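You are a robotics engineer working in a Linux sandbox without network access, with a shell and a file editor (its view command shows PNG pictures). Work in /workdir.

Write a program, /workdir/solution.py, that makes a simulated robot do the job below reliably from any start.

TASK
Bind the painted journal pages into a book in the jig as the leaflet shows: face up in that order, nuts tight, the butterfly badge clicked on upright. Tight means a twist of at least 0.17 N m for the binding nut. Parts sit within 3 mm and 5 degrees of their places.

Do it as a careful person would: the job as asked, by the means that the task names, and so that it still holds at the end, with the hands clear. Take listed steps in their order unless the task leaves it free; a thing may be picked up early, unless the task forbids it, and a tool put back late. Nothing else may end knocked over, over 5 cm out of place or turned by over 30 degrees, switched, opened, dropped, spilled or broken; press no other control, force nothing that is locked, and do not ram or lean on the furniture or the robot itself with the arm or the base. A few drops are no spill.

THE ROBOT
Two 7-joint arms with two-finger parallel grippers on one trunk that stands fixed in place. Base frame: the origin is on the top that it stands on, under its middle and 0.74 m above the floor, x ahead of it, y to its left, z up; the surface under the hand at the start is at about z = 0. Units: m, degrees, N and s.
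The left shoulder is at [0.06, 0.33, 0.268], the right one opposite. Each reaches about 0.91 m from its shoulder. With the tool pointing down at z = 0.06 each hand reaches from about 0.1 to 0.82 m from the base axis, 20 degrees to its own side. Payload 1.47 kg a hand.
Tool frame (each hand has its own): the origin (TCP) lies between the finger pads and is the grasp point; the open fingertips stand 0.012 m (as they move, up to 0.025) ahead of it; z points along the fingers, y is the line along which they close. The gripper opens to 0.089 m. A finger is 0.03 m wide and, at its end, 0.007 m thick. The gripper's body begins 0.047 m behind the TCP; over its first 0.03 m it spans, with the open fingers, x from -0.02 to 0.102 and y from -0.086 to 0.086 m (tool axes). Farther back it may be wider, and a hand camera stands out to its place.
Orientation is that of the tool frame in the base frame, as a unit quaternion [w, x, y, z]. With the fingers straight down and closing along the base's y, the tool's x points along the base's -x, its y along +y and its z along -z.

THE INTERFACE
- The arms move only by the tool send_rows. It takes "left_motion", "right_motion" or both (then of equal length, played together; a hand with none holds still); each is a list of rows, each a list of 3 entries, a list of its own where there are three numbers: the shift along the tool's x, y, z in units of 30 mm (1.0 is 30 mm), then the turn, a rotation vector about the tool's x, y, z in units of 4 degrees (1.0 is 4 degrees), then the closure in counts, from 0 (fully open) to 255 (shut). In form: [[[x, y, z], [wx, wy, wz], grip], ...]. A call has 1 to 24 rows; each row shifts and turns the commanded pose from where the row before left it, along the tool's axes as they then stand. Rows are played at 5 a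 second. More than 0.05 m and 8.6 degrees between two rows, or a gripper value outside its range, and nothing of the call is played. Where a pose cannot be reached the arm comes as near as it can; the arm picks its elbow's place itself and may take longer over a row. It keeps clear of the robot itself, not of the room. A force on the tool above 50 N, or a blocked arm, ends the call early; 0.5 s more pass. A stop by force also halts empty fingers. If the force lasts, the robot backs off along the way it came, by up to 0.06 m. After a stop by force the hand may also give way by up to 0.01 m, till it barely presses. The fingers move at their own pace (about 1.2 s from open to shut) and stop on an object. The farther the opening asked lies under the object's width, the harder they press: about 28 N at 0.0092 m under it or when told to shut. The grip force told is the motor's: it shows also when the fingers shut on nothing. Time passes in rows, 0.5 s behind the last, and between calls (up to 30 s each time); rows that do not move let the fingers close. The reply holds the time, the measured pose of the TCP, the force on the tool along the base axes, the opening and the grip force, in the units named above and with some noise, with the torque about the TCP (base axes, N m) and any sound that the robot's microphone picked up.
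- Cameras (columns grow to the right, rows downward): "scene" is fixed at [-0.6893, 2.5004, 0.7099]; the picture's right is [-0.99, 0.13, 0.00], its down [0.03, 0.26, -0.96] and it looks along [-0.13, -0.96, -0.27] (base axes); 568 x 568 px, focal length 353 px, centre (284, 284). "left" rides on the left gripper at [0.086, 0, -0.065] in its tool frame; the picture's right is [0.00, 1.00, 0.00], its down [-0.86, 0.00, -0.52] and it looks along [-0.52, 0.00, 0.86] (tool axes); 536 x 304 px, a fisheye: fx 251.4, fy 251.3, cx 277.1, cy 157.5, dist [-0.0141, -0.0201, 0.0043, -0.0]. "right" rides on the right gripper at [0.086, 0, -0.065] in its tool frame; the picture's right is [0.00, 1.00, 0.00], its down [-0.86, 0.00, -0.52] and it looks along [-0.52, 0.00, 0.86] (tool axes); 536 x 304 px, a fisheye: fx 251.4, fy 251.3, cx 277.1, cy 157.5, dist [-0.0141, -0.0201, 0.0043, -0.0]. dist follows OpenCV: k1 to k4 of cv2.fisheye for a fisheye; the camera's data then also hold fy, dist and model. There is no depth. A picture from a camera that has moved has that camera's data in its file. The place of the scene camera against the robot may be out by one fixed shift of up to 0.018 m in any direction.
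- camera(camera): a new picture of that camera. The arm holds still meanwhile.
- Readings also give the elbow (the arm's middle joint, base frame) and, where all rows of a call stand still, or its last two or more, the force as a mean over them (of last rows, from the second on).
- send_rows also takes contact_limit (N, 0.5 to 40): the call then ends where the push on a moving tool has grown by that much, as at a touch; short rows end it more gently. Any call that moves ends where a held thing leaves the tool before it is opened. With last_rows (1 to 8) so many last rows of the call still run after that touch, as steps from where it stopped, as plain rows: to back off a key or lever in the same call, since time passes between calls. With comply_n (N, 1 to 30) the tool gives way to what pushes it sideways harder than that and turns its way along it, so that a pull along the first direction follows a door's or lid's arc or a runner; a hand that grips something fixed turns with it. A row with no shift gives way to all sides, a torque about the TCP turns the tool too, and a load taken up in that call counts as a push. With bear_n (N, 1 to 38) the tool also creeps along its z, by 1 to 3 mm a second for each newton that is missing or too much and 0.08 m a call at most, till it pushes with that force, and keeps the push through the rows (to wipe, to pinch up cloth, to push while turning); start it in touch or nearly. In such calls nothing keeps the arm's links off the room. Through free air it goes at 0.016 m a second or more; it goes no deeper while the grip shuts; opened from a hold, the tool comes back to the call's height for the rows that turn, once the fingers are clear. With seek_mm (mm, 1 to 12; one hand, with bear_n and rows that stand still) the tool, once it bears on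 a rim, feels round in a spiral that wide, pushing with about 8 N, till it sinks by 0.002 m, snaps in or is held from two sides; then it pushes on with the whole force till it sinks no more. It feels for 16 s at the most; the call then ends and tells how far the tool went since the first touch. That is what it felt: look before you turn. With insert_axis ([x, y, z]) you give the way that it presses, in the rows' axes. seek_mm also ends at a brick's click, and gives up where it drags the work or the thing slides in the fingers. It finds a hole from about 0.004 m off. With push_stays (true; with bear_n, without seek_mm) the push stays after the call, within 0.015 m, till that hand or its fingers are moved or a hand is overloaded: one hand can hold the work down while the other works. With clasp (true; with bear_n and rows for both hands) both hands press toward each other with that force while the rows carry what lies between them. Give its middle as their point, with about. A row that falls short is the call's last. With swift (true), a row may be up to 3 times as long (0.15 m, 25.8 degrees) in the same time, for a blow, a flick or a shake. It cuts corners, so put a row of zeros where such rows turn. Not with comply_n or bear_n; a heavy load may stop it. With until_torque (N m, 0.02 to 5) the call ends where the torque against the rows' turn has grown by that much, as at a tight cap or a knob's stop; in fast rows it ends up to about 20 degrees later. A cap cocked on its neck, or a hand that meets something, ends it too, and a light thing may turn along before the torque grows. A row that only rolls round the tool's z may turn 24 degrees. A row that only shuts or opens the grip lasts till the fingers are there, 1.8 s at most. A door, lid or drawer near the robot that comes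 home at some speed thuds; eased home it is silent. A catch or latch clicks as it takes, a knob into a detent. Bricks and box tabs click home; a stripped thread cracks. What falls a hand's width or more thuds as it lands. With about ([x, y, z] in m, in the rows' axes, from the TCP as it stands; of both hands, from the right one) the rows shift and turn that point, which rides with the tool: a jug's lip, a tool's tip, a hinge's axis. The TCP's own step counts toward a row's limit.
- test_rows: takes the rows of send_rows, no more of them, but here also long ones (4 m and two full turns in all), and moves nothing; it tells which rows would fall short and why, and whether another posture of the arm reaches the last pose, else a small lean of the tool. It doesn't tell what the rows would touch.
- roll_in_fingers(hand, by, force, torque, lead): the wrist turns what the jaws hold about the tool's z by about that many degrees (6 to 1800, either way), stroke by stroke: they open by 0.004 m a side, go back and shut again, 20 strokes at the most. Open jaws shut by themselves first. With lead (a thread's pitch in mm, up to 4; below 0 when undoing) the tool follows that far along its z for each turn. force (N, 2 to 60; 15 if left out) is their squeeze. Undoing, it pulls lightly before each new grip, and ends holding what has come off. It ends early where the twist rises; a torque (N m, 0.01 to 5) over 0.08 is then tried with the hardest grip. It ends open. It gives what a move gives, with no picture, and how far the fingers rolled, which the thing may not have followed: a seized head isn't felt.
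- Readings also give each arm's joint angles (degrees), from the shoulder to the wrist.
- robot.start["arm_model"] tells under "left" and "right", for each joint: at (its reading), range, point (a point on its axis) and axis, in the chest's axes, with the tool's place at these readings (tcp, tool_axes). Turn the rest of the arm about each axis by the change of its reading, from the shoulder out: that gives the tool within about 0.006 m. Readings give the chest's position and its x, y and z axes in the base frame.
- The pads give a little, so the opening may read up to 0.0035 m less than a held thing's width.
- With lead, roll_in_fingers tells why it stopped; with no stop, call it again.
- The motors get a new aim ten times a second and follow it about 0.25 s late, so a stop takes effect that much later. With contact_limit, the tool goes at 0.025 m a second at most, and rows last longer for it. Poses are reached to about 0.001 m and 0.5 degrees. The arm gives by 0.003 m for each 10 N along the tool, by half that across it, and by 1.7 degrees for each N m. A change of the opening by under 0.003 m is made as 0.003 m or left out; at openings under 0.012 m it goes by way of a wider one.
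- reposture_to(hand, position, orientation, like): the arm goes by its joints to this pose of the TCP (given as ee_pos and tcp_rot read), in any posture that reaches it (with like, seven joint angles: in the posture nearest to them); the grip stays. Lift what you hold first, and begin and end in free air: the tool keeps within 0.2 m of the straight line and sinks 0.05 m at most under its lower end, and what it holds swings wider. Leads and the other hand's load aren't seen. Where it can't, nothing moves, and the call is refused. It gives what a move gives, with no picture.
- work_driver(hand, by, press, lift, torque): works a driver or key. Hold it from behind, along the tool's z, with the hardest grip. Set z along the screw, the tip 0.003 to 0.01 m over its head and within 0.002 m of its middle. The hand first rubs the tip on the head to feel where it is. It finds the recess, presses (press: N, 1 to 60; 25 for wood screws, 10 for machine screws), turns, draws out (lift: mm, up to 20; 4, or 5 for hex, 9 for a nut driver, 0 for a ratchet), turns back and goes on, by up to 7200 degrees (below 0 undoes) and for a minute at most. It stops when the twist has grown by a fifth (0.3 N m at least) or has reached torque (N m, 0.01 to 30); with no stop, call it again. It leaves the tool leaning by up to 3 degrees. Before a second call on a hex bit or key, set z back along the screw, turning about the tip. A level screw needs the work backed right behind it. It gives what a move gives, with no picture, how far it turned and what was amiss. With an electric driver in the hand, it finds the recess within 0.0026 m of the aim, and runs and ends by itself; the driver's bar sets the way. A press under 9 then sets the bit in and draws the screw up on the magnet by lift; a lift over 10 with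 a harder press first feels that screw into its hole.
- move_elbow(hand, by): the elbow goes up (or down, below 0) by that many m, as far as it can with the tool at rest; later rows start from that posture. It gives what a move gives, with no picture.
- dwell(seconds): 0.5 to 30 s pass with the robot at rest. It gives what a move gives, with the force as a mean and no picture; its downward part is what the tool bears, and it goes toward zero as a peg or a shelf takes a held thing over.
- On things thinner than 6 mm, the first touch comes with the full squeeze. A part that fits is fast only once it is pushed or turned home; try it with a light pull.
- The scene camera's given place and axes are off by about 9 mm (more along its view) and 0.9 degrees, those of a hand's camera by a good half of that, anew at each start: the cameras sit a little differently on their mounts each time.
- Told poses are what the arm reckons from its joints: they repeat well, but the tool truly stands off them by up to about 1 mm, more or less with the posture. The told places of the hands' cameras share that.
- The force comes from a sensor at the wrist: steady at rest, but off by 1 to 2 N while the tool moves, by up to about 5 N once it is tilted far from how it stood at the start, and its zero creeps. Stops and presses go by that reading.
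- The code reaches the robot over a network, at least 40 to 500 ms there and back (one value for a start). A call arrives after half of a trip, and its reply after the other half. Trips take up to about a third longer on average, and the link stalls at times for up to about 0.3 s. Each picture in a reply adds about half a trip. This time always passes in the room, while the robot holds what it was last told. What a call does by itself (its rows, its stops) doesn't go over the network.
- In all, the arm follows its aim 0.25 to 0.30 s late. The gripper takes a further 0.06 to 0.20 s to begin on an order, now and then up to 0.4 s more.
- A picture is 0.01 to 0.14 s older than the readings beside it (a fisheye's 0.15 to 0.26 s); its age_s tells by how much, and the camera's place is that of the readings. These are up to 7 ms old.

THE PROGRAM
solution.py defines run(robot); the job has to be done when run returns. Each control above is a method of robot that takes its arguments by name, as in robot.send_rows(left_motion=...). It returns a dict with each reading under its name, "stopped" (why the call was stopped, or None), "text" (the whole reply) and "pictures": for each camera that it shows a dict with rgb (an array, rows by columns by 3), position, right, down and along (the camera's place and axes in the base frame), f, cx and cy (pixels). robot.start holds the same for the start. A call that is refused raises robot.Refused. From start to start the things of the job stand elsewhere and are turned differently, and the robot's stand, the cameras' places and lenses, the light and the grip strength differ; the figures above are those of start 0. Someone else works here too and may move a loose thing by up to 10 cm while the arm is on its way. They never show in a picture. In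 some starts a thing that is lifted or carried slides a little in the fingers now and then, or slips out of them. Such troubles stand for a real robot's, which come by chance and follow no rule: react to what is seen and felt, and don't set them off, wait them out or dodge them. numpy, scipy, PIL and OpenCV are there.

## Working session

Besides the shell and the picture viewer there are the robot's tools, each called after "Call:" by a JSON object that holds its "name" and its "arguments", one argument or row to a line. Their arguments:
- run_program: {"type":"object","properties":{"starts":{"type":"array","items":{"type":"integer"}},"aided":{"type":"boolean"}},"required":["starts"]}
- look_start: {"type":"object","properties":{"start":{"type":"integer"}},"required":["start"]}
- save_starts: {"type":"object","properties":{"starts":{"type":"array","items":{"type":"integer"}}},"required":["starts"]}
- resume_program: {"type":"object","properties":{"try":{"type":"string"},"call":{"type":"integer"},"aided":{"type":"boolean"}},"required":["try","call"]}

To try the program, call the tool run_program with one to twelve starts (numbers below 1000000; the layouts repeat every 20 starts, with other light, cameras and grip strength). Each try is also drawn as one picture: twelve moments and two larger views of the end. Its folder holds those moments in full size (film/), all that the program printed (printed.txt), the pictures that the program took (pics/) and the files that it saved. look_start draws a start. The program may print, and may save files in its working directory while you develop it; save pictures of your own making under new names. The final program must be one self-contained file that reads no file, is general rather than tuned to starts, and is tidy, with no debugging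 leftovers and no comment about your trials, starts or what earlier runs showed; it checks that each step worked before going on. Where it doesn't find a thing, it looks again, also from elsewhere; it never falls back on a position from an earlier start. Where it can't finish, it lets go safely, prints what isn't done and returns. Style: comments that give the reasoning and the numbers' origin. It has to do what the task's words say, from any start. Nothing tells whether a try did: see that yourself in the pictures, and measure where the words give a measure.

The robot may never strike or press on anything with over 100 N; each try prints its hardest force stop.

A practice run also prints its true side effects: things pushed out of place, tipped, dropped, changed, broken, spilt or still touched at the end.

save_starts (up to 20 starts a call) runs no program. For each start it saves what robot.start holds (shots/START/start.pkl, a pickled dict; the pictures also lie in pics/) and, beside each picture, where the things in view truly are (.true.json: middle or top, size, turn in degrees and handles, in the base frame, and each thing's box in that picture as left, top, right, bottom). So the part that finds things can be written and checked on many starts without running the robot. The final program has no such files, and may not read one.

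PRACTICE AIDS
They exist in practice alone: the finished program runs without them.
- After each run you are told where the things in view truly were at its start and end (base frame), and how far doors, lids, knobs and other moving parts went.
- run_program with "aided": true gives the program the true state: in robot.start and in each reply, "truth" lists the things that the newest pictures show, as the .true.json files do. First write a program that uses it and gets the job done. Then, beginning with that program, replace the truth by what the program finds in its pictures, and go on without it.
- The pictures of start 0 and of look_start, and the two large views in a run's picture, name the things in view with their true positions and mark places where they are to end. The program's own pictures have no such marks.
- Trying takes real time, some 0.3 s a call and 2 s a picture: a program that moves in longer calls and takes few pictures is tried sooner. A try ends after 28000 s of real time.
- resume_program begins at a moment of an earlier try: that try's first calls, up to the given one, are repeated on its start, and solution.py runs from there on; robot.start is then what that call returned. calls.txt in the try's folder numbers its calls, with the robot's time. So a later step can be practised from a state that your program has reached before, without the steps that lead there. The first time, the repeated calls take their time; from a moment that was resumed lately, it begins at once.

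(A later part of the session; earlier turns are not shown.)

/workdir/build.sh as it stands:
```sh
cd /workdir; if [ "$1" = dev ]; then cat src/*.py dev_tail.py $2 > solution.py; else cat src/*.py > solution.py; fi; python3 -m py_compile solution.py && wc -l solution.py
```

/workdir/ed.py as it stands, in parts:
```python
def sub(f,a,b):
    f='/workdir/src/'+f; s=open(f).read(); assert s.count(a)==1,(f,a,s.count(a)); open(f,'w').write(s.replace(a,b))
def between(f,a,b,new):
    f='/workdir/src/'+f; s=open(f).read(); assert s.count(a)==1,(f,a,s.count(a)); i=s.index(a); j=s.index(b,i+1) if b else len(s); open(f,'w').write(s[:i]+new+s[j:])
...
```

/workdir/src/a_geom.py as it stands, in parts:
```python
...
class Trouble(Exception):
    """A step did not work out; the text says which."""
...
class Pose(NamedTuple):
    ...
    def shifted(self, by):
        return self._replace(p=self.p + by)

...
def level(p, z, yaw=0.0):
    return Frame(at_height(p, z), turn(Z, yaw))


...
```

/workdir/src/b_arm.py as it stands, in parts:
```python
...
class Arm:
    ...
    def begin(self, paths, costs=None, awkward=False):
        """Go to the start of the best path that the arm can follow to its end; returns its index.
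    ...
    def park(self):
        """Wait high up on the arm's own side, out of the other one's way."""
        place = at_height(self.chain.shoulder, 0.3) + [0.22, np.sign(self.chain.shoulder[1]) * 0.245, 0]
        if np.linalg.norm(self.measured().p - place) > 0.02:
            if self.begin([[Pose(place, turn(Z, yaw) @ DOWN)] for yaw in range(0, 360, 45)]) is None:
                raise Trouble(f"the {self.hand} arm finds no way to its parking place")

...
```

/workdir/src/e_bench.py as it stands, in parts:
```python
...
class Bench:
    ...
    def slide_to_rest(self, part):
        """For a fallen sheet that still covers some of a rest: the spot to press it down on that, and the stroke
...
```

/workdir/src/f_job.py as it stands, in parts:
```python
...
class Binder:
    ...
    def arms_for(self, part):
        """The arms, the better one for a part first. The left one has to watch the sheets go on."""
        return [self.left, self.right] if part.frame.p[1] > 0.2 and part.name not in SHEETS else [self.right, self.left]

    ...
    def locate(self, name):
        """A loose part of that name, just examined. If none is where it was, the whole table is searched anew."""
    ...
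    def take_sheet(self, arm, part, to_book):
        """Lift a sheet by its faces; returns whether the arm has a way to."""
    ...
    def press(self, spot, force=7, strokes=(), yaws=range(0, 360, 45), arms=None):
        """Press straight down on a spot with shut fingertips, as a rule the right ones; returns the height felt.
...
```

```bash
cd /workdir; sed -n 258,425p src/f_job.py
```

```text
        self.held, self.bound_for_book = (arm, part, way.grip), to_book
        arm.move(way.lifted, step=0.02)
        return True

    def withdraw(self, arm, way):
        arm.set_opening(way.under.opening)
        arm.move(*way.poses()[::-1], step=0.007)

    def return_sheet(self):
        """Lay the held sheet down, by the reverse of the way that it would be taken from there."""
        (arm, part, _), way = self.held, self.way_back
        height = max(arm.aim.p[2], way.lifted.p[2])
        arm.play(arm.line([arm.aim.raised_to(height), way.lifted.raised_to(height)], 0.03))
        arm.feel(way.arc[-1].opened(0), step=0.005)
        self.held, part.frame = None, way.sheet
        self.withdraw(arm, way)

    def fetch_sheet(self, name):
        for other in filter(self.bench.in_the_way, list(self.bench.loose)) if self.failures < 2 else []:
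            if self.examine(other) and self.bench.in_the_way(other):
                self.bring_into_the_open(other)
        part = self.locate(name)
        for _ in range(2):
            slide = self.bench.slide_to_rest(part)
            if slide:
                self.press(slide[0], strokes=slide[1:], arms=self.arms_for(part))
                part.frame = level(part.frame.p + slide[1], slide[0][2], part.frame.yaw)
                part = self.locate(name)
        if self.take_sheet(self.right, part, to_book=True):
            return
        if not any(self.take_sheet(arm, part, to_book=False) for arm in (self.left, self.right)):
            raise Trouble(f"there is no way to get a finger under the {name}")
        self.return_sheet()
        if not (self.examine(part) and self.take_sheet(self.right, part, to_book=True)):
            raise Trouble(f"the {name} did not come to lie on a rest")

    def see_held_sheet(self, search):
        """Correct the grip by what the left camera shows of the sheet."""
        arm, part, grip = self.held
        view, tool = self.left.picture(), arm.measured()
        guess, outline = grip.carried_by(tool), outline_of(part.name)
        starts = [guess]
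        if search:
            half = np.full(2, SHEETS[part.name][0])
            found = find_rectangles(view, guess, half, np.full(2, 0.03), np.arange(-12, 13, 1.5), 0.001, 0.2)
            starts += [frame for _, frame in found if spine_shows(view, frame, part.name)][:4]
        spread = np.array([0.003, 0.003, 0.003, 0.02, 0.02, 0.03])
        frame, share, _ = best_fit([view], outline, starts, spread, (6, 3, 2, 1.5))
        if share < 0.4 or not spine_shows(view, frame, part.name):
            raise Trouble(f"the left camera does not make out the {part.name} in the hand")
        self.held = arm, part, frame.in_hand(tool)
        return frame

    def thread_sheet(self):
        """Bring the held sheet's holes over the posts and lower it onto them, all by sight.

        The sheet gives in the pinch, so the wrist cannot feel whether the posts have gone in.
        """
        arm, part, grip = self.held
        book = self.lookout[2]
        arm.move(*self.waypoints(part, grip))
        self.check_hold()
        part.frame = grip.carried_by(arm.aim)   # the left arm is to keep clear of it
        self.go_to_lookout()
        if self.failures % 2:   # a miss may have shifted the back cover, which has 1 mm of play in the jig
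            book = fit_posts([self.left.picture()], book) or book
        arm.move(sheet_over(book, grip, POST_TOP + 0.018))
        self.see_held_sheet(search=True)
        holes = np.array([[-HOLE_ALONG, HOLE_ACROSS], [HOLE_ALONG, HOLE_ACROSS]])
        for allowed in np.linspace(0.0006, 0.001, 6):   # the holes have 1 mm to spare
            arm.settle(sheet_over(book, self.held[2], POST_TOP + 0.007))
            miss = self.see_held_sheet(search=False).point(holes) - book.point(holes)
            if np.linalg.norm(miss[:, :2], axis=1).max() < allowed:
                break
        else:
            raise Trouble(f"the holes of the {part.name} do not come to rest over the posts")
        grip, over = self.held[2], arm.aim
        arm.feel(over.shifted(-0.011 * Z), step=0.002)
        if self.see_held_sheet(search=False).point(holes)[:, 2].max() > POST_TOP - 0.001:
            self.held = arm, part, grip
            arm.move(over.shifted(0.01 * Z))
            raise Trouble(f"the {part.name} did not go onto the posts")
        arm.feel(over.shifted(-0.019 * Z), step=0.002)

    def release_sheet(self):
        arm, part, grip = self.held
        book, (half, thick) = self.lookout[2], SHEETS[part.name]
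        sheet, floor = grip.carried_by(arm.aim), self.bench.book_top()
        opened, dipped, back = letting_go(arm.aim, sheet, half, floor)
        self.held = None
        self.bench.loose.remove(part)
        self.bench.bound.append(Part(part.name, level(book.p, floor + thick, book.yaw)))
        arm.set_opening(opened.opening)
        arm.feel(dipped, step=0.002)
        arm.feel(back, step=0.005)
        arm.play([arm.aim.shifted(turn(Z, sheet.yaw) @ [0, -0.01, 0.015])])
        arm.lift_to(0.15)

    def bind_sheet(self, name):
        if self.bench.bound[-1].name != name:
            if not self.held:
                self.fetch_sheet(name)
            self.thread_sheet()
            self.release_sheet()
        place = self.bench.bound[-1].frame
        self.go_to_lookout()
        view = self.left.picture()
        frame, share, _ = fit([view], outline_of(name), place, np.array([0.002, 0.002, 0.003, 0.03, 0.03, 0.02]))
        if share < 0.4 or np.linalg.norm(frame.p - place.p) > 0.003 or not spine_shows(view, frame, name):
            self.press(place.point([0, HOLE_ACROSS - 0.005]), strokes=JIGGLE)
            self.right.park()
            raise Trouble(f"the {name} does not lie flat on the posts")

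    def press(self, spot, force=7, strokes=(), yaws=range(0, 360, 45), arms=None):
        """Press straight down on a spot with shut fingertips, as a rule the right ones; returns the height felt.

        Pressing more lightly, the tips then go through the strokes. They grip better than wood does,
        and so they drag a part along.
        """
        touches = [Pose(spot + tip_reach(0) * Z, turn(Z, yaw) @ DOWN) for yaw in yaws]
        for arm in arms or [self.right]:
            arm.other.park()
            index = arm.begin([[touch.shifted(0.04 * Z), touch, *map(touch.shifted, strokes)] for touch in touches])
            if index is not None:
                break
        else:
            raise Trouble("no hand can be brought to where it is to press")
        arm.set_opening(0)
        arm.move(touches[index].shifted(0.02 * Z))
        arm.feel(touches[index].shifted(0.008 * Z), step=0.005)
        arm.bear_till_at_rest(force)
        if len(strokes):
            arm.play(arm.line(list(map(arm.aim.shifted, strokes)), 0.002), bear_n=5)
            arm.resync()
            arm.bear_till_at_rest(force)
        height = arm.measured().p[2] - tip_reach(0)
        arm.rise(0.04)
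        return height

    # Small parts
    def small_ways(self, part, places, awkward):
        """Paths (over the part, at it, lifted, over a place, at it) that keep the hand clear, with costs.

        With awkward, the hand may also lean and take the part off its middle.
        """
        solids, walls = self.bench.solids(without=part), self.bench.walls_round(part)
        ways, width = [], SMALL_PARTS[part.name][0]
        yaws, leans, offsets = np.arange(0, 360, 30) + self.bench.jig.yaw, (0,), [[(0, 0)]]
        if awkward:
            leans, offsets = range(-50, 51, 10), [list(product(np.arange(-0.016, 0.017, 0.002), (0, 0.0024, -0.003)))]
        if part.name == STRIP:   # where it is taken along its length matters to the arm, not to the hand
            yaws = np.array([0, 180]) + part.frame.yaw
            offsets = [[(aside, 0)] for aside in [0, -0.02, 0.02] + [-0.045, 0.045] * awkward]
        elif part.tilt() > 1:   # the jaws then have to close along its level diameter
            yaws = np.array([90, 270]) + heading(part.frame.R[:, 1])
        for yaw, lean, choices in product(yaws, leans, offsets):
            grasps = []
            for aside, higher in choices:
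                grasp = grasp_from_above(part, yaw, lean, aside, higher)
                if grasp is None:
                    continue
                poses = [grasp.shifted(0.012 * k * Z) for k in range(4)] + [grasp.opened(width)]
                if hand_clearance(poses, solids).min() > 0.0008:
                    gap = min(hand_clearance(poses, walls).min(), 0.008)
                    grasps.append((abs(lean) / 60 + 15 * abs(aside) + 70 * max(higher, 0) - 50 * gap, grasp))
            if not grasps:
                continue
            cost, grasp = min(grasps, key=lambda item: item[0])
```

```bash
cd /workdir; cat src/b_arm.py; cat dev_drop.py; cat r33.py
```

```text
# ---------------------------------------------------------------------------------------------
# Moving an arm
# ---------------------------------------------------------------------------------------------
# In a swing by the joints the robot picks the way, and the tool may sink 5 cm under its lower end.
# So swings go only between high stations, and the hand comes down from there in a straight line.
SWING_HEIGHT = 0.20


def station(pose):
    return pose.raised_to(max(pose.p[2], SWING_HEIGHT))


class Arm:
    """One arm: plans postures that keep clear of things, and plays poses as rows."""

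    def __init__(self, robot, hand, readings, solids):
        self.robot, self.hand, self.readings, self.solids = robot, hand, readings, solids
        self.chain = Chain(robot.start, hand)
        self.column = [upright(self.chain.shoulder, (0, 0), 0, 0.3, radius=0.052),
                       upright(self.chain.shoulder, (0, 0), 0, 0.015, radius=0.065)]
        self.other = None
        self.posture = None   # at the last station
        self.lens = Lens()
        self.aim = self.measured().opened(FULL_OPENING)   # rows are steps from the commanded pose

    def read(self, name):
        return self.readings[f"{self.hand}_{name}"]

    def joints(self):
        return np.array(self.read("joint angles"), float)

    def measured(self):
        w, x, y, z = self.read("tcp_rot")
        return Pose(np.array(self.read("ee_pos")), Rotation.from_quat([x, y, z, w]).as_matrix(),
                    self.read("grip_width"))

    def call(self, control, **arguments):
        reply = getattr(self.robot, control)(**arguments)
        self.readings.update(reply)
        self.readings["clicked"] |= "snap" in str(reply.get("heard"))
        return reply

    def resync(self):
        self.aim = self.measured().opened(self.aim.opening)

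    def rows(self, poses):
        rows, last = [], self.aim
        for pose in poses:
            closure = int(round(255 * (1 - np.clip(pose.opening / FULL_OPENING, 0, 1))))
            rows.append([(last.R.T @ (pose.p - last.p) / 0.03).tolist(),
                         (np.degrees(rotation_vector(last.R.T @ pose.R)) / 4).tolist(), closure])
            last = pose
        return {f"{self.hand}_motion": rows}

    def play(self, poses, **options):
        """One row for each pose. Returns whether the tool got to the last one."""
        for first in range(0, len(poses), 24):
            part = poses[first:first + 24]
            reply = self.call("send_rows", **self.rows(part), **options)
            self.aim = part[-1]
            if not self.arrived(reply):
                return False
        return True

    def arrived(self, reply):
        if reply["stopped"] or "leant on" in reply["text"] or np.linalg.norm(self.measured().p - self.aim.p) > 0.004:
            self.resync()
            return False
        return True

    def line(self, goals, step):
        poses, last = [], self.aim
        for goal in goals:
            poses += last.toward(goal, last.steps_to(goal, step, 8))
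            last = goal
        return poses

    def move(self, *goals, step=0.03):
        """Go through the goals on straight lines, by rows of the given length."""
        if not self.play(self.line(goals, step)):
            raise Trouble(f"the {self.hand} hand did not get where it was sent: {self.readings['stopped']}")

    def feel(self, goal, step=0.003):
        """Go toward goal but stop at a touch; returns whether it got there.

        The limit is over twice the 2 N that the sensor is off by in motion.
        """
        return self.play(self.line([goal], step), contact_limit=5)

    def settle(self, goal):
        """Go to goal as nearly as the joints allow: they move in steps of about a millimetre."""
        self.move(goal, step=0.01)
        for _ in range(3):
            miss = goal.p - self.measured().p
            if np.linalg.norm(miss[:2]) < 0.0004:
                break
            self.play([self.aim.shifted(0.7 * miss)])

    def bear(self, force, rows=3, **options):
        """Creep along the fingers, for so many rows or the time of a search, till they push with that force."""
        self.play([self.aim] * rows, bear_n=force, **options)
        self.resync()

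    def bear_till_at_rest(self, force):
        for _ in range(5):
            before = self.measured().p[2]
            self.bear(force, rows=10)
            if before - self.measured().p[2] < 0.001:
                return

    def rise(self, by):
        """Go straight up. Under a push the arm gives way, so where it ends is read and not foretold."""
        self.play(self.line([self.aim.shifted(by * Z)], 0.015))
        self.resync()

    def set_opening(self, opening):
        if opening != self.aim.opening or abs(self.read("grip_width") - opening) > 0.003:
            self.play([self.aim.opened(opening)])

    def holds(self, least, most):
        return least < self.read("grip_width") < most

    def picture(self):
        self.call("dwell", seconds=0.5)   # a picture is up to 0.26 s old: be at rest by then
        return View(self.call("camera", camera=self.hand)["pictures"][self.hand], self)

    # Planning
    def room_to_spare(self, q):
        """Least gap between the arm in each posture and the robot itself or the things around."""
        points, radii = self.chain.balls(q)
        other = self.other.chain.balls(self.other.joints()[None])[0]

        def gap(points, radii, others, other_radii):
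            return (np.linalg.norm(points[:, :, None] - others[:, None], axis=-1) - radii[:, None] - other_radii).min((1, 2))

        ends = points[:, FROM_WRIST], radii[FROM_WRIST]
        return np.minimum.reduce([
            gap(points, radii, other, radii), gap(*ends, points[:, BULGE], radii[BULGE]),
            clearance(points, radii, MAST + self.other.column), clearance(*ends, self.column),
            clearance(points[:, LINKS], radii[LINKS], self.solids())]) - 0.012   # the robot keeps about that much

    def postures(self, paths, awkward):
        """For paths of equally many poses: (quality, index of the path, posture at its station).

        Rows move the joints about as little as they can, so following a path that way from a
        posture shows what it comes near. Quality is 1 with 20 degrees and 30 mm to spare all the
        way, and 0 at a limit; the best come first.
        """
        if not paths:
            return []
        paths = [[station(path[0]), *path] for path in paths]
        q = np.vstack([np.vstack([self.joints(), self.chain.seeds(path[0], awkward)]) for path in paths])
        index = np.repeat(np.arange(len(paths)), len(q) // len(paths))

        def reach(q, poses, rounds):
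            return self.chain.solve(q, np.array([pose.p for pose in poses])[index],
                                    np.array([pose.R for pose in poses])[index], rounds)

        def rate(q, error):
            spare = np.minimum(self.chain.margin(q) / 20, self.room_to_spare(q) / 0.03)
            return np.where(error < 0.002, np.minimum(spare, 1), -1)

        first, error = reach(q, [path[0] for path in paths], 30)
        first[:, ::2] = wrap(first[:, ::2])
        quality, q = rate(first, error), first
        for k in range(1, len(paths[0])):
            count = max(path[k - 1].steps_to(path[k], 0.05, 15) for path in paths)
            for poses in zip(*[path[k - 1].toward(path[k], count) for path in paths]):
                alive = quality > 0
                if not alive.any():
                    return []
                index, first = index[alive], first[alive]
                q, error = reach(q[alive], poses, 4)
                quality = np.minimum(quality[alive], rate(q, error))
        # A wrist that is bent backward is a last resort: it is hard to get into and out of.
        effort = np.abs(first - self.joints()).sum(1) / 3000 + np.abs(first[:, 2]) / 1000 + (first[:, 5] < 0)
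        order = [i for i in np.argsort(effort - quality) if quality[i] > 0]
        return [(quality[i] - effort[i], index[i], first[i]) for i in order]

    def swing_is_clear(self, q_from, q_to):
        """Whether the arm keeps off the things around while its joints turn evenly between two postures."""
        q = q_from + np.linspace(0, 1, 25)[:, None] * (q_to - q_from)
        points, radii = self.chain.balls(q)
        gap = clearance(points, radii, self.solids())
        return gap.min() > min(0.06, gap[0] - 0.02, gap[-1] - 0.02)

    def swing(self, pose, q):
        """Returns False if the robot finds no way; then nothing has moved."""
        x, y, z, w = Rotation.from_matrix(pose.R).as_quat()
        try:
            reply = self.call("reposture_to", hand=self.hand, position=pose.p.tolist(),
                              orientation=[w, x, y, z], like=q.tolist())
        except self.robot.Refused:
            return False
        self.aim = pose.opened(self.aim.opening)
        if not self.arrived(reply):
            raise Trouble(f"the {self.hand} arm was stopped in a swing: {reply['stopped']}")
        return True

    def can_follow(self, poses):
        return "fall short" not in self.robot.test_rows(**self.rows(poses))["text"]

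    def lift_to(self, z, step=0.05):
        """Rise to height z. An arm that is too folded, too stretched or under the other one goes aslant, or aside first."""
        if self.aim.p[2] > z - 0.005 or self.play(self.line([self.aim.raised_to(z)], step)) or self.readings["stopped"]:
            return
        away = heading(self.aim.p - 0.27 * self.aim.R[:, 2] - self.chain.shoulder)   # of the wrist from the shoulder
        for aside, first_height, way in product((0.03, 0.07, 0.15), (z, self.aim.p[2]), (0, 180, 90, -90, 135, -135)):
            goal = self.aim.shifted(aside * turn(Z, away + way) @ X)
            goals = [goal.raised_to(first_height), goal.raised_to(z)]
            if hand_clearance(goals, self.solids()).min() > 0.01 and self.can_follow(goals):
                self.play(self.line(goals, 0.02), contact_limit=5)
                return

    def swing_to(self, pose, q, height):
        """Rise, then swing to a station in posture q: directly if that is clear, else by way of high postures.

        Among those are some out to the arm's own side, where even a straightened wrist stays off the wall.
        """
        self.lift_to(height)
        now = self.joints()
        if self.aim.p[2] < SWING_HEIGHT - 0.03:
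            return False
        if self.swing_is_clear(now, q) and self.swing(pose, q):
            return True
        wrists = [0, 85, (now[6] + q[6]) / 2], now[4:], q[4:]
        stops = np.array([q, now] + [[way, -25, 0, 110, *wrist] for wrist in wrists for way in (q[0], now[0], -50)])
        poses = [pose] + [Pose(tcp, tool) for tcp, tool in zip(*self.chain.forward(stops[1:])[:2])]
        costs = np.array([[i < k and self.swing_is_clear(a, b) and 200 + np.abs(a - b).sum() for k, b in enumerate(stops)]
                          for i, a in enumerate(stops)], float)   # 0: no way between the two
        costs[0, 1], here = 0, 1
        for _ in range(8):
            onward = shortest_path(costs, directed=False, indices=0, return_predecessors=True)[1][here]
            if onward < 0:
                break
            if self.swing(poses[onward], stops[onward]):
                here = onward
            else:
                costs[here, onward] = costs[onward, here] = 0
        return here == 0

    def travel(self, path, q):
        """Go to the start of a path by way of its station, if the robot agrees that it can follow the path."""
        if not any(self.swing_to(station(path[0]), q, height) for height in (SWING_HEIGHT, 0.35)) or not self.can_follow(path):
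            return False
        self.posture = q
        return self.play(self.line([path[0].opened(self.aim.opening)], 0.04))

    def begin(self, paths, costs=None, awkward=False):
        """Go to the start of the best path that the arm can follow to its end; returns its index.

        Costs are on the scale of the quality. None comes back if no path will do.
        """
        costs = np.zeros(len(paths)) if costs is None else np.asarray(costs)
        tried = []
        for _, index, q in sorted(self.postures(paths, awkward), key=lambda c: costs[c[1]] - c[0]):
            # What the robot has turned down, it will turn down again with little changed.
            if len(tried) < 10 and all(np.abs(q - old).max() > 15 for old in tried):
                tried.append(q)
                if self.travel(paths[index], q):
                    return index
        return None

    def park(self):
        """Wait high up on the arm's own side, out of the other one's way."""
        place = at_height(self.chain.shoulder, 0.3) + [0.22, np.sign(self.chain.shoulder[1]) * 0.245, 0]
        if np.linalg.norm(self.measured().p - place) > 0.02:
            if self.begin([[Pose(place, turn(Z, yaw) @ DOWN)] for yaw in range(0, 360, 45)]) is None:
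                raise Trouble(f"the {self.hand} arm finds no way to its parking place")

    def look_at(self, target, height, toward=None):
        """A picture from straight above target, or from as near to that as the arm gets; else None.

        The camera is tilted 31 degrees toward the fingers; leaning the hand back by 20 brings what
        lies under the camera from the picture's edge to near its middle. With toward, the camera
        stands 9 cm off in about that direction, and the target shows beside the fingers.
        """
        paths, costs = [], []
        for yaw, (aside, tilt) in product(range(0, 360, 30), ((0, 20), (0.5, 0), (1.0, -15))):
            R = turn(Z, yaw) @ turn(Y, tilt) @ DOWN
            agrees = 0 if toward is None else R[:, 1] @ toward + 1e-9
            camera = target + turn(Z, yaw) @ [-aside * height, 0.09 * np.sign(agrees), height]
            paths.append([Pose(camera - R @ CAMERA_ON_TOOL, R, FULL_OPENING)])
            costs.append(aside - abs(agrees))
        gaps = hand_clearance([path[0] for path in paths], self.solids())
        free = np.flatnonzero(gaps > 0.015)
        if self.begin([paths[i] for i in free], np.array(costs)[free]) is None:
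            return None
        self.set_opening(FULL_OPENING)
        return self.picture()


# ---- forced drops, to practise the recovery
_DROPPED = set()
_thread = Binder.thread_sheet
def _thread2(self):
    arm, part, grip = self.held
    if part.name not in _DROPPED:
        _DROPPED.add(part.name)
        poses = arm.line(self.waypoints(part, grip), 0.03); k = int(_RNG.choice([0, 0, 1, 1, 2, 2, 3, 4, 5]))
        # the jaws open a little while the hand goes on and dips, so that the sheet slides off the lower finger
        arm.play(poses[:k] or [arm.aim]); a = arm.aim
        back = -0.045 * (a.R[:, 2] * [1, 1, 0])
        arm.play([a.opened(0.010), a.opened(0.010), a.opened(0.010).shifted(back)]); arm.set_opening(0)
        self.held = arm, part, Frame(grip.p - back @ arm.aim.R, grip.R)
        raise Trouble('forced drop at %d/%d' % (k, len(poses)))
    _thread(self)
Binder.thread_sheet = _thread2
TRIES = 6
def _run(robot):
    global _RNG
    _RNG = np.random.default_rng(int(np.asarray(robot.start['pictures']['left']['rgb']).sum()))
    b = Binder(robot)
    for text, step in list(b.steps())[:6]:
        ok = b.attempt(step); _log('PRINT', 'done' if ok else 'FAILED', text)
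        if not ok: _builtins.print('failed', text); break
        if not ok and b.bench.jig is None: break
def print(*a): _log('PRINT', *a)
import sys; sys.argv=['x']
exec(open('rdev.py').read())
for s,n in ((222,'red'),(245,'red'),(229,'tea')):
    R=Run(39,s); k=len(R.pics)-1; v=R.view(k); b=R.b
    p=[p for p in b.bench.loose if n in p.name][0]; sl=b.bench.slide_to_rest(p); print(p.frame.p, sl)
    park={'left':[-44,-29,-3,132,-1,77,-137],'right':[-44,-30,-3,132,-2,77,-136]}
    for arm in (b.right,b.left):
        arm.readings[arm.other.hand+'_joint angles']=park[arm.other.hand]
        for lean in (0,10,20,30):
            out=heading(sl[0]-arm.chain.shoulder)
            touches=[Pose(sl[0],turn(turn(Z,out)@Y,-lean)@turn(Z,yaw)@DOWN) for yaw in range(0,360,45)]
            touches=[t.shifted(-tip_reach(0)*t.R[:,2]) for t in touches]
            r=arm.postures([[t.shifted(.04*Z),t,t.shifted(sl[1])] for t in touches],False)
            print(s,arm.hand,lean,len(r),[(round(q,2),int(i),j.round()) for q,i,j in r[:1]])
```

```bash
cd /workdir; cp -r src src_bak_ctx10; grep -n "class Trouble" -A4 src/*.py; cat src/a_geom.py
```

```text
src/a_geom.py:49:class Trouble(Exception):
src/a_geom.py-50-    """A step did not work out; the text says which."""
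src/a_geom.py-51-
src/a_geom.py-52-
src/a_geom.py-53-# ---------------------------------------------------------------------------------------------
from dataclasses import dataclass, field
from functools import partial
from itertools import product
from typing import NamedTuple

import cv2
import numpy as np
from scipy.sparse.csgraph import shortest_path
from scipy.spatial.transform import Rotation

# ---------------------------------------------------------------------------------------------
# The parts (m). Sizes and heights were read off the parts; every place is found in pictures.
# ---------------------------------------------------------------------------------------------
BOARD_TOP = 0.009             # the binding board lies on the table, whose top is z = 0
BOARD_HALF = np.array([0.155, 0.415])
JIG_ON_BOARD = np.array([-0.045, 0.0])
JIG_HALF, FENCE_TOP = 0.076, 0.035
REST_TOP = 0.029              # top of the jig and of the blocks that the sheets lie on
REST_HALF = 0.029             # half the side of such a block
HOLE_ALONG = 0.036            # holes and posts: either side of a sheet's middle, along the spine
HOLE_ACROSS = 0.0525          # ... and this far from the middle toward the spine
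HOLE_RADIUS = 0.0035
POST_RADIUS, POST_TOP = 0.0025, 0.060
STRIP_HALF = np.array([0.0625, 0.010])
STRIP_THICK = 0.005
STRIP_REST_TOP = 0.019        # the strip lies on two small blocks, one under each end
NUT_RADIUS, NUT_HEIGHT = 0.012, 0.011
THREAD_PITCH, THREAD_TRAVEL = 0.001, 0.006   # from where the thread takes down to the strip
BADGE_RADIUS, BADGE_HEIGHT = 0.021, 0.011
BADGE_FACE = 0.020            # radius of its light face; the wooden rim blends into the board
WOOD = np.array([1.12, 1, 0.81])   # the board's red, green and blue, where grey things look grey
STUD = np.array([0.015, -0.010])   # the badge's stud, from the front cover's middle

# Half side and thickness of the sheets, in the leaflet's order from the bottom up.
SHEETS = {"back cover": (0.0655, 0.003), "red page": (0.0625, 0.0025),
          "yellow page": (0.0625, 0.0025), "teal page": (0.0625, 0.0025),
          "white page": (0.0625, 0.0025), "front cover": (0.0655, 0.003)}
STRIP, NUT, BADGE = "spine strip", "nut", "badge"
# Width between the fingers and height of the parts that are taken from above.
SMALL_PARTS = {STRIP: (2 * STRIP_HALF[1], STRIP_THICK), NUT: (2 * NUT_RADIUS, NUT_HEIGHT),
               BADGE: (2 * BADGE_RADIUS, BADGE_HEIGHT)}

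X, Y, Z = np.eye(3)
DOWN = np.diag([-1.0, 1.0, -1.0])   # fingers down, closing along y, camera on the robot's side
FULL_OPENING = 0.089
CAMERA_ON_TOOL = np.array([0.086, 0.0, -0.065])


class Trouble(Exception):
    """A step did not work out; the text says which."""


# ---------------------------------------------------------------------------------------------
# Geometry
# ---------------------------------------------------------------------------------------------
def turn(axis, degrees):
    return Rotation.from_rotvec(np.radians(degrees) * np.asarray(axis, float)).as_matrix()


def rotation_vector(R):
    return Rotation.from_matrix(R).as_rotvec()


def heading(v):
    return np.degrees(np.arctan2(v[1], v[0]))


def wrap(degrees, period=360):
    return (degrees + period / 2) % period - period / 2


def at_height(p, z):
    return np.array([p[0], p[1], z])


class Pose(NamedTuple):
    """A pose of the tool and the opening asked of its fingers."""
    p: np.ndarray
    R: np.ndarray
    opening: float = 0.0

    def shifted(self, by):
        return self._replace(p=self.p + by)

    def raised_to(self, z):
        return self._replace(p=at_height(self.p, z))

    def opened(self, opening):
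        return self._replace(opening=opening)

    def turned(self, R, about):
        return Pose(about + R @ (self.p - about), R @ self.R, self.opening)

    def toward(self, goal, count):
        """Equal steps along the straight line to goal, the last one being goal."""
        swing = rotation_vector(self.R.T @ goal.R)
        return [Pose(self.p + (goal.p - self.p) * s,
                     self.R @ Rotation.from_rotvec(swing * s).as_matrix(), goal.opening)
                for s in np.arange(1, count + 1) / count]

    def steps_to(self, goal, shift, degrees):
        swing = np.degrees(np.linalg.norm(rotation_vector(self.R.T @ goal.R)))
        return int(max(1, np.ceil(np.linalg.norm(goal.p - self.p) / shift), np.ceil(swing / degrees)))


class Frame(NamedTuple):
    """A place and axes; for a part, the middle of its top face, with y toward the spine."""
    p: np.ndarray
    R: np.ndarray

    def point(self, local):
        local = np.asarray(local, float)
        return self.p + local @ self.R[:, :local.shape[-1]].T

    def local(self, point):
        return (point - self.p) @ self.R

    def moved(self, by):
        """Shifted (m) and turned (rad) by six numbers, along its own axes."""
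        return Frame(self.point(by[:3]), self.R @ Rotation.from_rotvec(by[3:]).as_matrix())

    def in_hand(self, tool):
        """This frame in the tool's axes: how the part is gripped."""
        return Frame((self.p - tool.p) @ tool.R, tool.R.T @ self.R)

    def carried_by(self, tool):
        """For a grip: where the part is with the tool at that pose."""
        return Frame(tool.p + tool.R @ self.p, tool.R @ self.R)

    def tool_for(self, part):
        """For a grip: the pose of the tool that puts the part there."""
        R = part.R @ self.R.T
        return Pose(part.p - R @ self.p, R)

    @property
    def yaw(self):
        return heading(self.R[:, 0])


def level(p, z, yaw=0.0):
    return Frame(at_height(p, z), turn(Z, yaw))


@dataclass
class Solid:
    """A box whose upright edges are rounded by radius; with no width, it is a cylinder."""
    centre: np.ndarray
    half: tuple
    R: np.ndarray = field(default_factory=lambda: np.eye(3))
    radius: float = 0.0

    def distance(self, points):
        d = np.abs((points - self.centre) @ self.R) - self.half
        side = self.outside(d[..., 0], d[..., 1]) - self.radius
        return self.outside(side, d[..., 2])

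    @staticmethod
    def outside(a, b):
        return np.hypot(np.maximum(a, 0), np.maximum(b, 0)) + np.minimum(np.maximum(a, b), 0)


def upright(centre, half, low, high, R=np.eye(3), radius=0.0):
    return Solid(at_height(centre, (low + high) / 2), (*half, (high - low) / 2), R, radius)


def clearance(points, radii, solids):
    """Least gap between balls (points[..., n, 3], radii[n]) and the solids; below 0 they meet."""
    gap = np.full(points.shape[:-2], 1.0)
    for solid in solids:
        gap = np.minimum(gap, (solid.distance(points) - radii).min(-1))
    return gap


def tip_reach(opening):
    """How far the fingertips stand ahead of the TCP: they swing on links of 55 mm."""
    return np.sqrt(0.055 ** 2 - (opening / 2 - 0.009) ** 2) - 0.0299


def finger_points(opening):
    """Points on the left and right finger, shape (2, n, 3), in the tool frame.

    The pairs are (distance behind the tip, thickness there): a thin tip, a thicker shank, and the
    linkage that bulges out toward the knuckle.
    """
    profile = [(0, 0.0065), (0.006, 0.0065), (0.012, 0.0125), (0.022, 0.0125), (0.034, 0.0125),
               (0.048, 0.031), (0.063, 0.051)]
    one = np.array([[x, min(opening / 2 + y, 0.086), tip_reach(opening) - back]
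                    for back, thick in profile for y in (0, thick)
                    for x in (-0.015, -0.005, 0.005, 0.015)])
    return np.array([one, one * [1, -1, 1]])


# Balls (x, y, z, radius) that cover the gripper's body, its side block and the camera.
HAND_BALLS = np.array([[0, 0.025, -0.075, 0.028], [0, -0.025, -0.075, 0.028],
                       [0, 0.014, -0.110, 0.037], [0, -0.014, -0.110, 0.037],
                       [-0.032, 0, -0.100, 0.025], [0.055, 0, -0.085, 0.020],
                       [0.088, 0, -0.067, 0.022]])


def hand_clearance(poses, solids):
    """Least gap between the hand and the solids at each of the poses."""
    balls = {w: np.vstack([np.pad(finger_points(w).reshape(-1, 3), ((0, 0), (0, 1))), HAND_BALLS])
             for w in {pose.opening for pose in poses}}
    points = np.array([pose.p + balls[pose.opening][:, :3] @ pose.R.T for pose in poses])
    return clearance(points, balls[poses[0].opening][:, 3], solids)


class Chain:
    """Kinematics of one arm, for many postures (rows of joint angles in degrees) at once."""

    def __init__(self, start, hand):
        model = start["arm_model"][hand]
        chest, origin = np.array(start["chest axes"]), np.array(start["chest position"])
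        self.home = np.array(model["at"], float)
        self.limits = np.array(model["range"], float).T
        self.points = origin + np.array(model["point"]) @ chest
        self.axes = np.array(model["axis"]) @ chest
        self.axes /= np.linalg.norm(self.axes, axis=1, keepdims=True)
        self.tcp = origin + np.array(model["tcp"]) @ chest
        self.tool = Rotation.from_matrix((np.array(model["tool_axes"]) @ chest).T).as_matrix()
        self.shoulder = self.points[0]

    def forward(self, q):
        """TCP, tool axes, and a point on each joint's axis with that axis."""
        R, shift = np.tile(np.eye(3), (len(q), 1, 1)), np.zeros((len(q), 3))
        points, axes = [], []
        for point, axis, angle in zip(self.points, self.axes, np.radians(q - self.home).T):
            points.append(R @ point + shift)
            axes.append(R @ axis)
            R = R @ Rotation.from_rotvec(angle[:, None] * axis).as_matrix()
            shift = points[-1] - R @ point
        return R @ self.tcp + shift, R @ self.tool, np.stack(points, 1), np.stack(axes, 1)

    def solve(self, q, p, R, rounds):
        """Postures near q that reach the poses (damped least squares), and what error is left."""
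        for _ in range(rounds):
            tcp, tool, points, axes = self.forward(q)
            error = np.hstack([p - tcp, 0.2 * rotation_vector(R @ tool.transpose(0, 2, 1))])
            J = np.concatenate([np.cross(axes, tcp[:, None] - points), 0.2 * axes], 2)
            damped = J.transpose(0, 2, 1) @ J + 1e-4 * np.eye(6)
            step = np.degrees(J @ np.linalg.solve(damped, error[..., None]))[..., 0]
            q = q + step * np.minimum(1, 25 / (np.abs(step).max(1, keepdims=True) + 1e-9))
        return q, np.linalg.norm(error, axis=1)

    def seeds(self, pose, awkward):
        """First guesses, by the swing of the elbow and the bend and roll of the wrist.

        As a rule the elbow is up. Close to its own column the arm has to fold it sideways, and may flip the wrist.
        """
        way = np.sign(self.axes[0, 2]) * heading(pose.p - 0.2 * pose.R[:, 2] - self.shoulder)
        kinds = list(product((-40, 0, 40), ((-70, 55), (0, 55), (70, 55))))
        if awkward:
            kinds += product((-130, -80, 80, 130), ((-150, -45), (0, 55), (150, -45)))
        return np.array([[way + swing, 10, -swing, 120, *wrist, roll] for swing, wrist in kinds for roll in (-90, 90)], float)

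    def margin(self, q):
        """Degrees left to the nearest joint limit.

        The elbow counts as stretched at 35 degrees. Toward 175 the forearm nears the shoulder, and each
        degree is a long way for the hand; beyond that it is for the robot to say whether it gets there.
        """
        ends = np.minimum(q - self.limits[0], self.limits[1] - q)[..., [0, 1, 2, 4, 5, 6]]
        elbow = q[..., 3]
        return np.minimum.reduce([ends.min(-1), elbow - 35, np.maximum(2 * (175 - elbow), 0.1 * (180 - elbow))])

    def balls(self, q):
        """Balls that cover the arm from the shoulder out: points and radii; see the slices below."""
        tcp, tool, joints, axes = self.forward(q)
        shoulder, top, elbow, wrist, flange = (joints[:, i] for i in (1, 2, 3, 4, 6))
        bulge = shoulder + 0.065 * self.axes[0, 2] * axes[:, 1]   # the motor housing, on the inner side
        bend = wrist + axes[:, 4] * np.sum((elbow - wrist) * axes[:, 4], 1, keepdims=True)
        balls = [(bulge, 0.055), (bulge + 0.3 * (top - shoulder), 0.055), (elbow, 0.06)]
        balls += [(shoulder + (top - shoulder) * s, 0.055) for s in (0, 0.33, 0.66, 1)]
        balls += [(bend + (wrist - bend) * s, 0.05) for s in (0, 0.2, 0.4, 0.6, 0.8, 1)]
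        balls += [(wrist - 0.05 * axes[:, 5], 0.038)]   # the wrist's motor stands out to one side
        balls += [(flange - back * tool[:, :, 2], 0.043) for back in (0.1, 0.05, 0)]
        balls += [(tcp + tool @ ball[:3], ball[3]) for ball in HAND_BALLS]
        balls += [(tcp + tool @ [0, y, -0.02], 0.025) for y in (-0.03, 0.03)]
        return np.stack([point for point, _ in balls], 1), np.array([radius for _, radius in balls])


BULGE, FROM_WRIST, LINKS = slice(0, 2), slice(11, None), slice(0, 17)


# The camera mast between the arms: its foot, the bracket above that, and the pole.
MAST = [upright((0, 0), (0, 0), 0, 0.09, radius=0.046), upright((0, 0), (0.055, 0.025), 0.08, 0.11),
        upright((-0.025, 0), (0.01, 0), 0.1, 0.8, radius=0.02)]
```

```bash
cd /workdir; sed -e 's/for t in touches\],False)/for t in touches],True)/' -e 's/for lean in (0,10,20,30)/for lean in (0,15,30)/' r33.py > r34.py; timeout 500 python3 r34.py
```

```text
[ 0.3243 -0.2909  0.0315] (array([ 0.2747, -0.333 ,  0.0315]), array([-0.0439, -0.048 ,  0.    ]))
222 right 0 59 [(np.float64(-0.17), 4, array([  68.,  -34.,  -48.,  142.,  153.,  -65., -142.]))]
222 right 15 16 [(np.float64(-1.16), 3, array([ 56., -46., -28., 154., 147., -59., -87.]))]
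222 right 30 0 []
222 left 0 0 []
222 left 15 0 []
222 left 30 0 []
[ 0.2802 -0.3036  0.0315] (array([ 0.2248, -0.335 ,  0.0315]), array([-0.044 , -0.0443,  0.    ]))
245 right 0 34 [(np.float64(-0.9), 5, array([ 115.,   43., -143.,  151., -154.,  -68.,   88.]))]
245 right 15 0 []
245 right 30 0 []
245 left 0 0 []
245 left 15 0 []
245 left 30 0 []
[0.2438 0.2075 0.0315] (array([0.2232, 0.2433, 0.0315]), array([-0.0401,  0.0442,  0.    ]))
229 right 0 0 []
229 right 15 0 []
229 right 30 90 [(np.float64(0.3), 1, array([  70.,    8.,    4.,  125.,   -2.,   17., -150.]))]
229 left 0 28 [(np.float64(-0.72), 5, array([ 87., -36., -38., 147., 156., -65., -69.]))]
229 left 15 0 []
229 left 30 0 []
```

```bash
cd /workdir; cat > e40.py <<'EOF'
from ed import *
sub(A, 'from dataclasses import dataclass, field\n', 'from contextlib import suppress\nfrom dataclasses import dataclass, field\n')
sub(A, '''    """A step did not work out; the text says which."""
''', '''    """A step did not work out; the text says which."""


class OutOfReach(Trouble):
    """No arm has a way to a pose, and nothing has been touched."""
''')
between(F, '''        part = self.locate(name)
        for _ in range(2):
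            slide = ''', '''        if self.take_sheet(self.right, part, to_book=True):
            return''', '''        part = self.locate(name)
        with suppress(OutOfReach):   # it is then taken where it lies
            for _ in range(2):
                slide = self.bench.slide_to_rest(part)
                if slide:
                    self.press(slide[0], strokes=slide[1:], arms=self.arms_for(part), awkward=self.failures > 2)
                    part.frame = level(part.frame.p + slide[1], slide[0][2], part.frame.yaw)
                    part = self.locate(name)
''')
sub(F, 'yaws=range(0, 360, 45), arms=None):', 'yaws=range(0, 360, 45), arms=None, awkward=False):')
sub(F, '''        for arm in arms or [self.right]:
            arm.other.park()
            index = arm.begin([[touch.shifted(0.04 * Z), touch, *map(touch.shifted, strokes)] for touch in touches])
''', '''        paths = [[touch.shifted(0.04 * Z), touch, *map(touch.shifted, strokes)] for touch in touches]
        for arm in arms or [self.right]:
            arm.other.park()
            index = arm.begin(paths, awkward=awkward)
''')
sub(F, 'raise Trouble("no hand can be brought to where it is to press")', 'raise OutOfReach("no hand can be brought to where it is to press")')
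EOF
cat ed.py; python3 e40.py; sed -n '/def fetch_sheet/,/def see_held_sheet/p' src/f_job.py; sh build.sh dev dev_drop.py
```

```text
def sub(f,a,b):
    f='/workdir/src/'+f; s=open(f).read(); assert s.count(a)==1,(f,a,s.count(a)); open(f,'w').write(s.replace(a,b))
def between(f,a,b,new):
    f='/workdir/src/'+f; s=open(f).read(); assert s.count(a)==1,(f,a,s.count(a)); i=s.index(a); j=s.index(b,i+1) if b else len(s); open(f,'w').write(s[:i]+new+s[j:])
A,B,C,D,E,F='a_geom.py b_arm.py c_view.py d_parts.py e_bench.py f_job.py'.split()
    def fetch_sheet(self, name):
        for other in filter(self.bench.in_the_way, list(self.bench.loose)) if self.failures < 2 else []:
            if self.examine(other) and self.bench.in_the_way(other):
                self.bring_into_the_open(other)
        part = self.locate(name)
        with suppress(OutOfReach):   # it is then taken where it lies
            for _ in range(2):
                slide = self.bench.slide_to_rest(part)
                if slide:
                    self.press(slide[0], strokes=slide[1:], arms=self.arms_for(part), awkward=self.failures > 2)
                    part.frame = level(part.frame.p + slide[1], slide[0][2], part.frame.yaw)
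                    part = self.locate(name)
        if self.take_sheet(self.right, part, to_book=True):
            return
        if not any(self.take_sheet(arm, part, to_book=False) for arm in (self.left, self.right)):
            raise Trouble(f"there is no way to get a finger under the {name}")
        self.return_sheet()
        if not (self.examine(part) and self.take_sheet(self.right, part, to_book=True)):
            raise Trouble(f"the {name} did not come to lie on a rest")

    def see_held_sheet(self, search):
2261 solution.py
```

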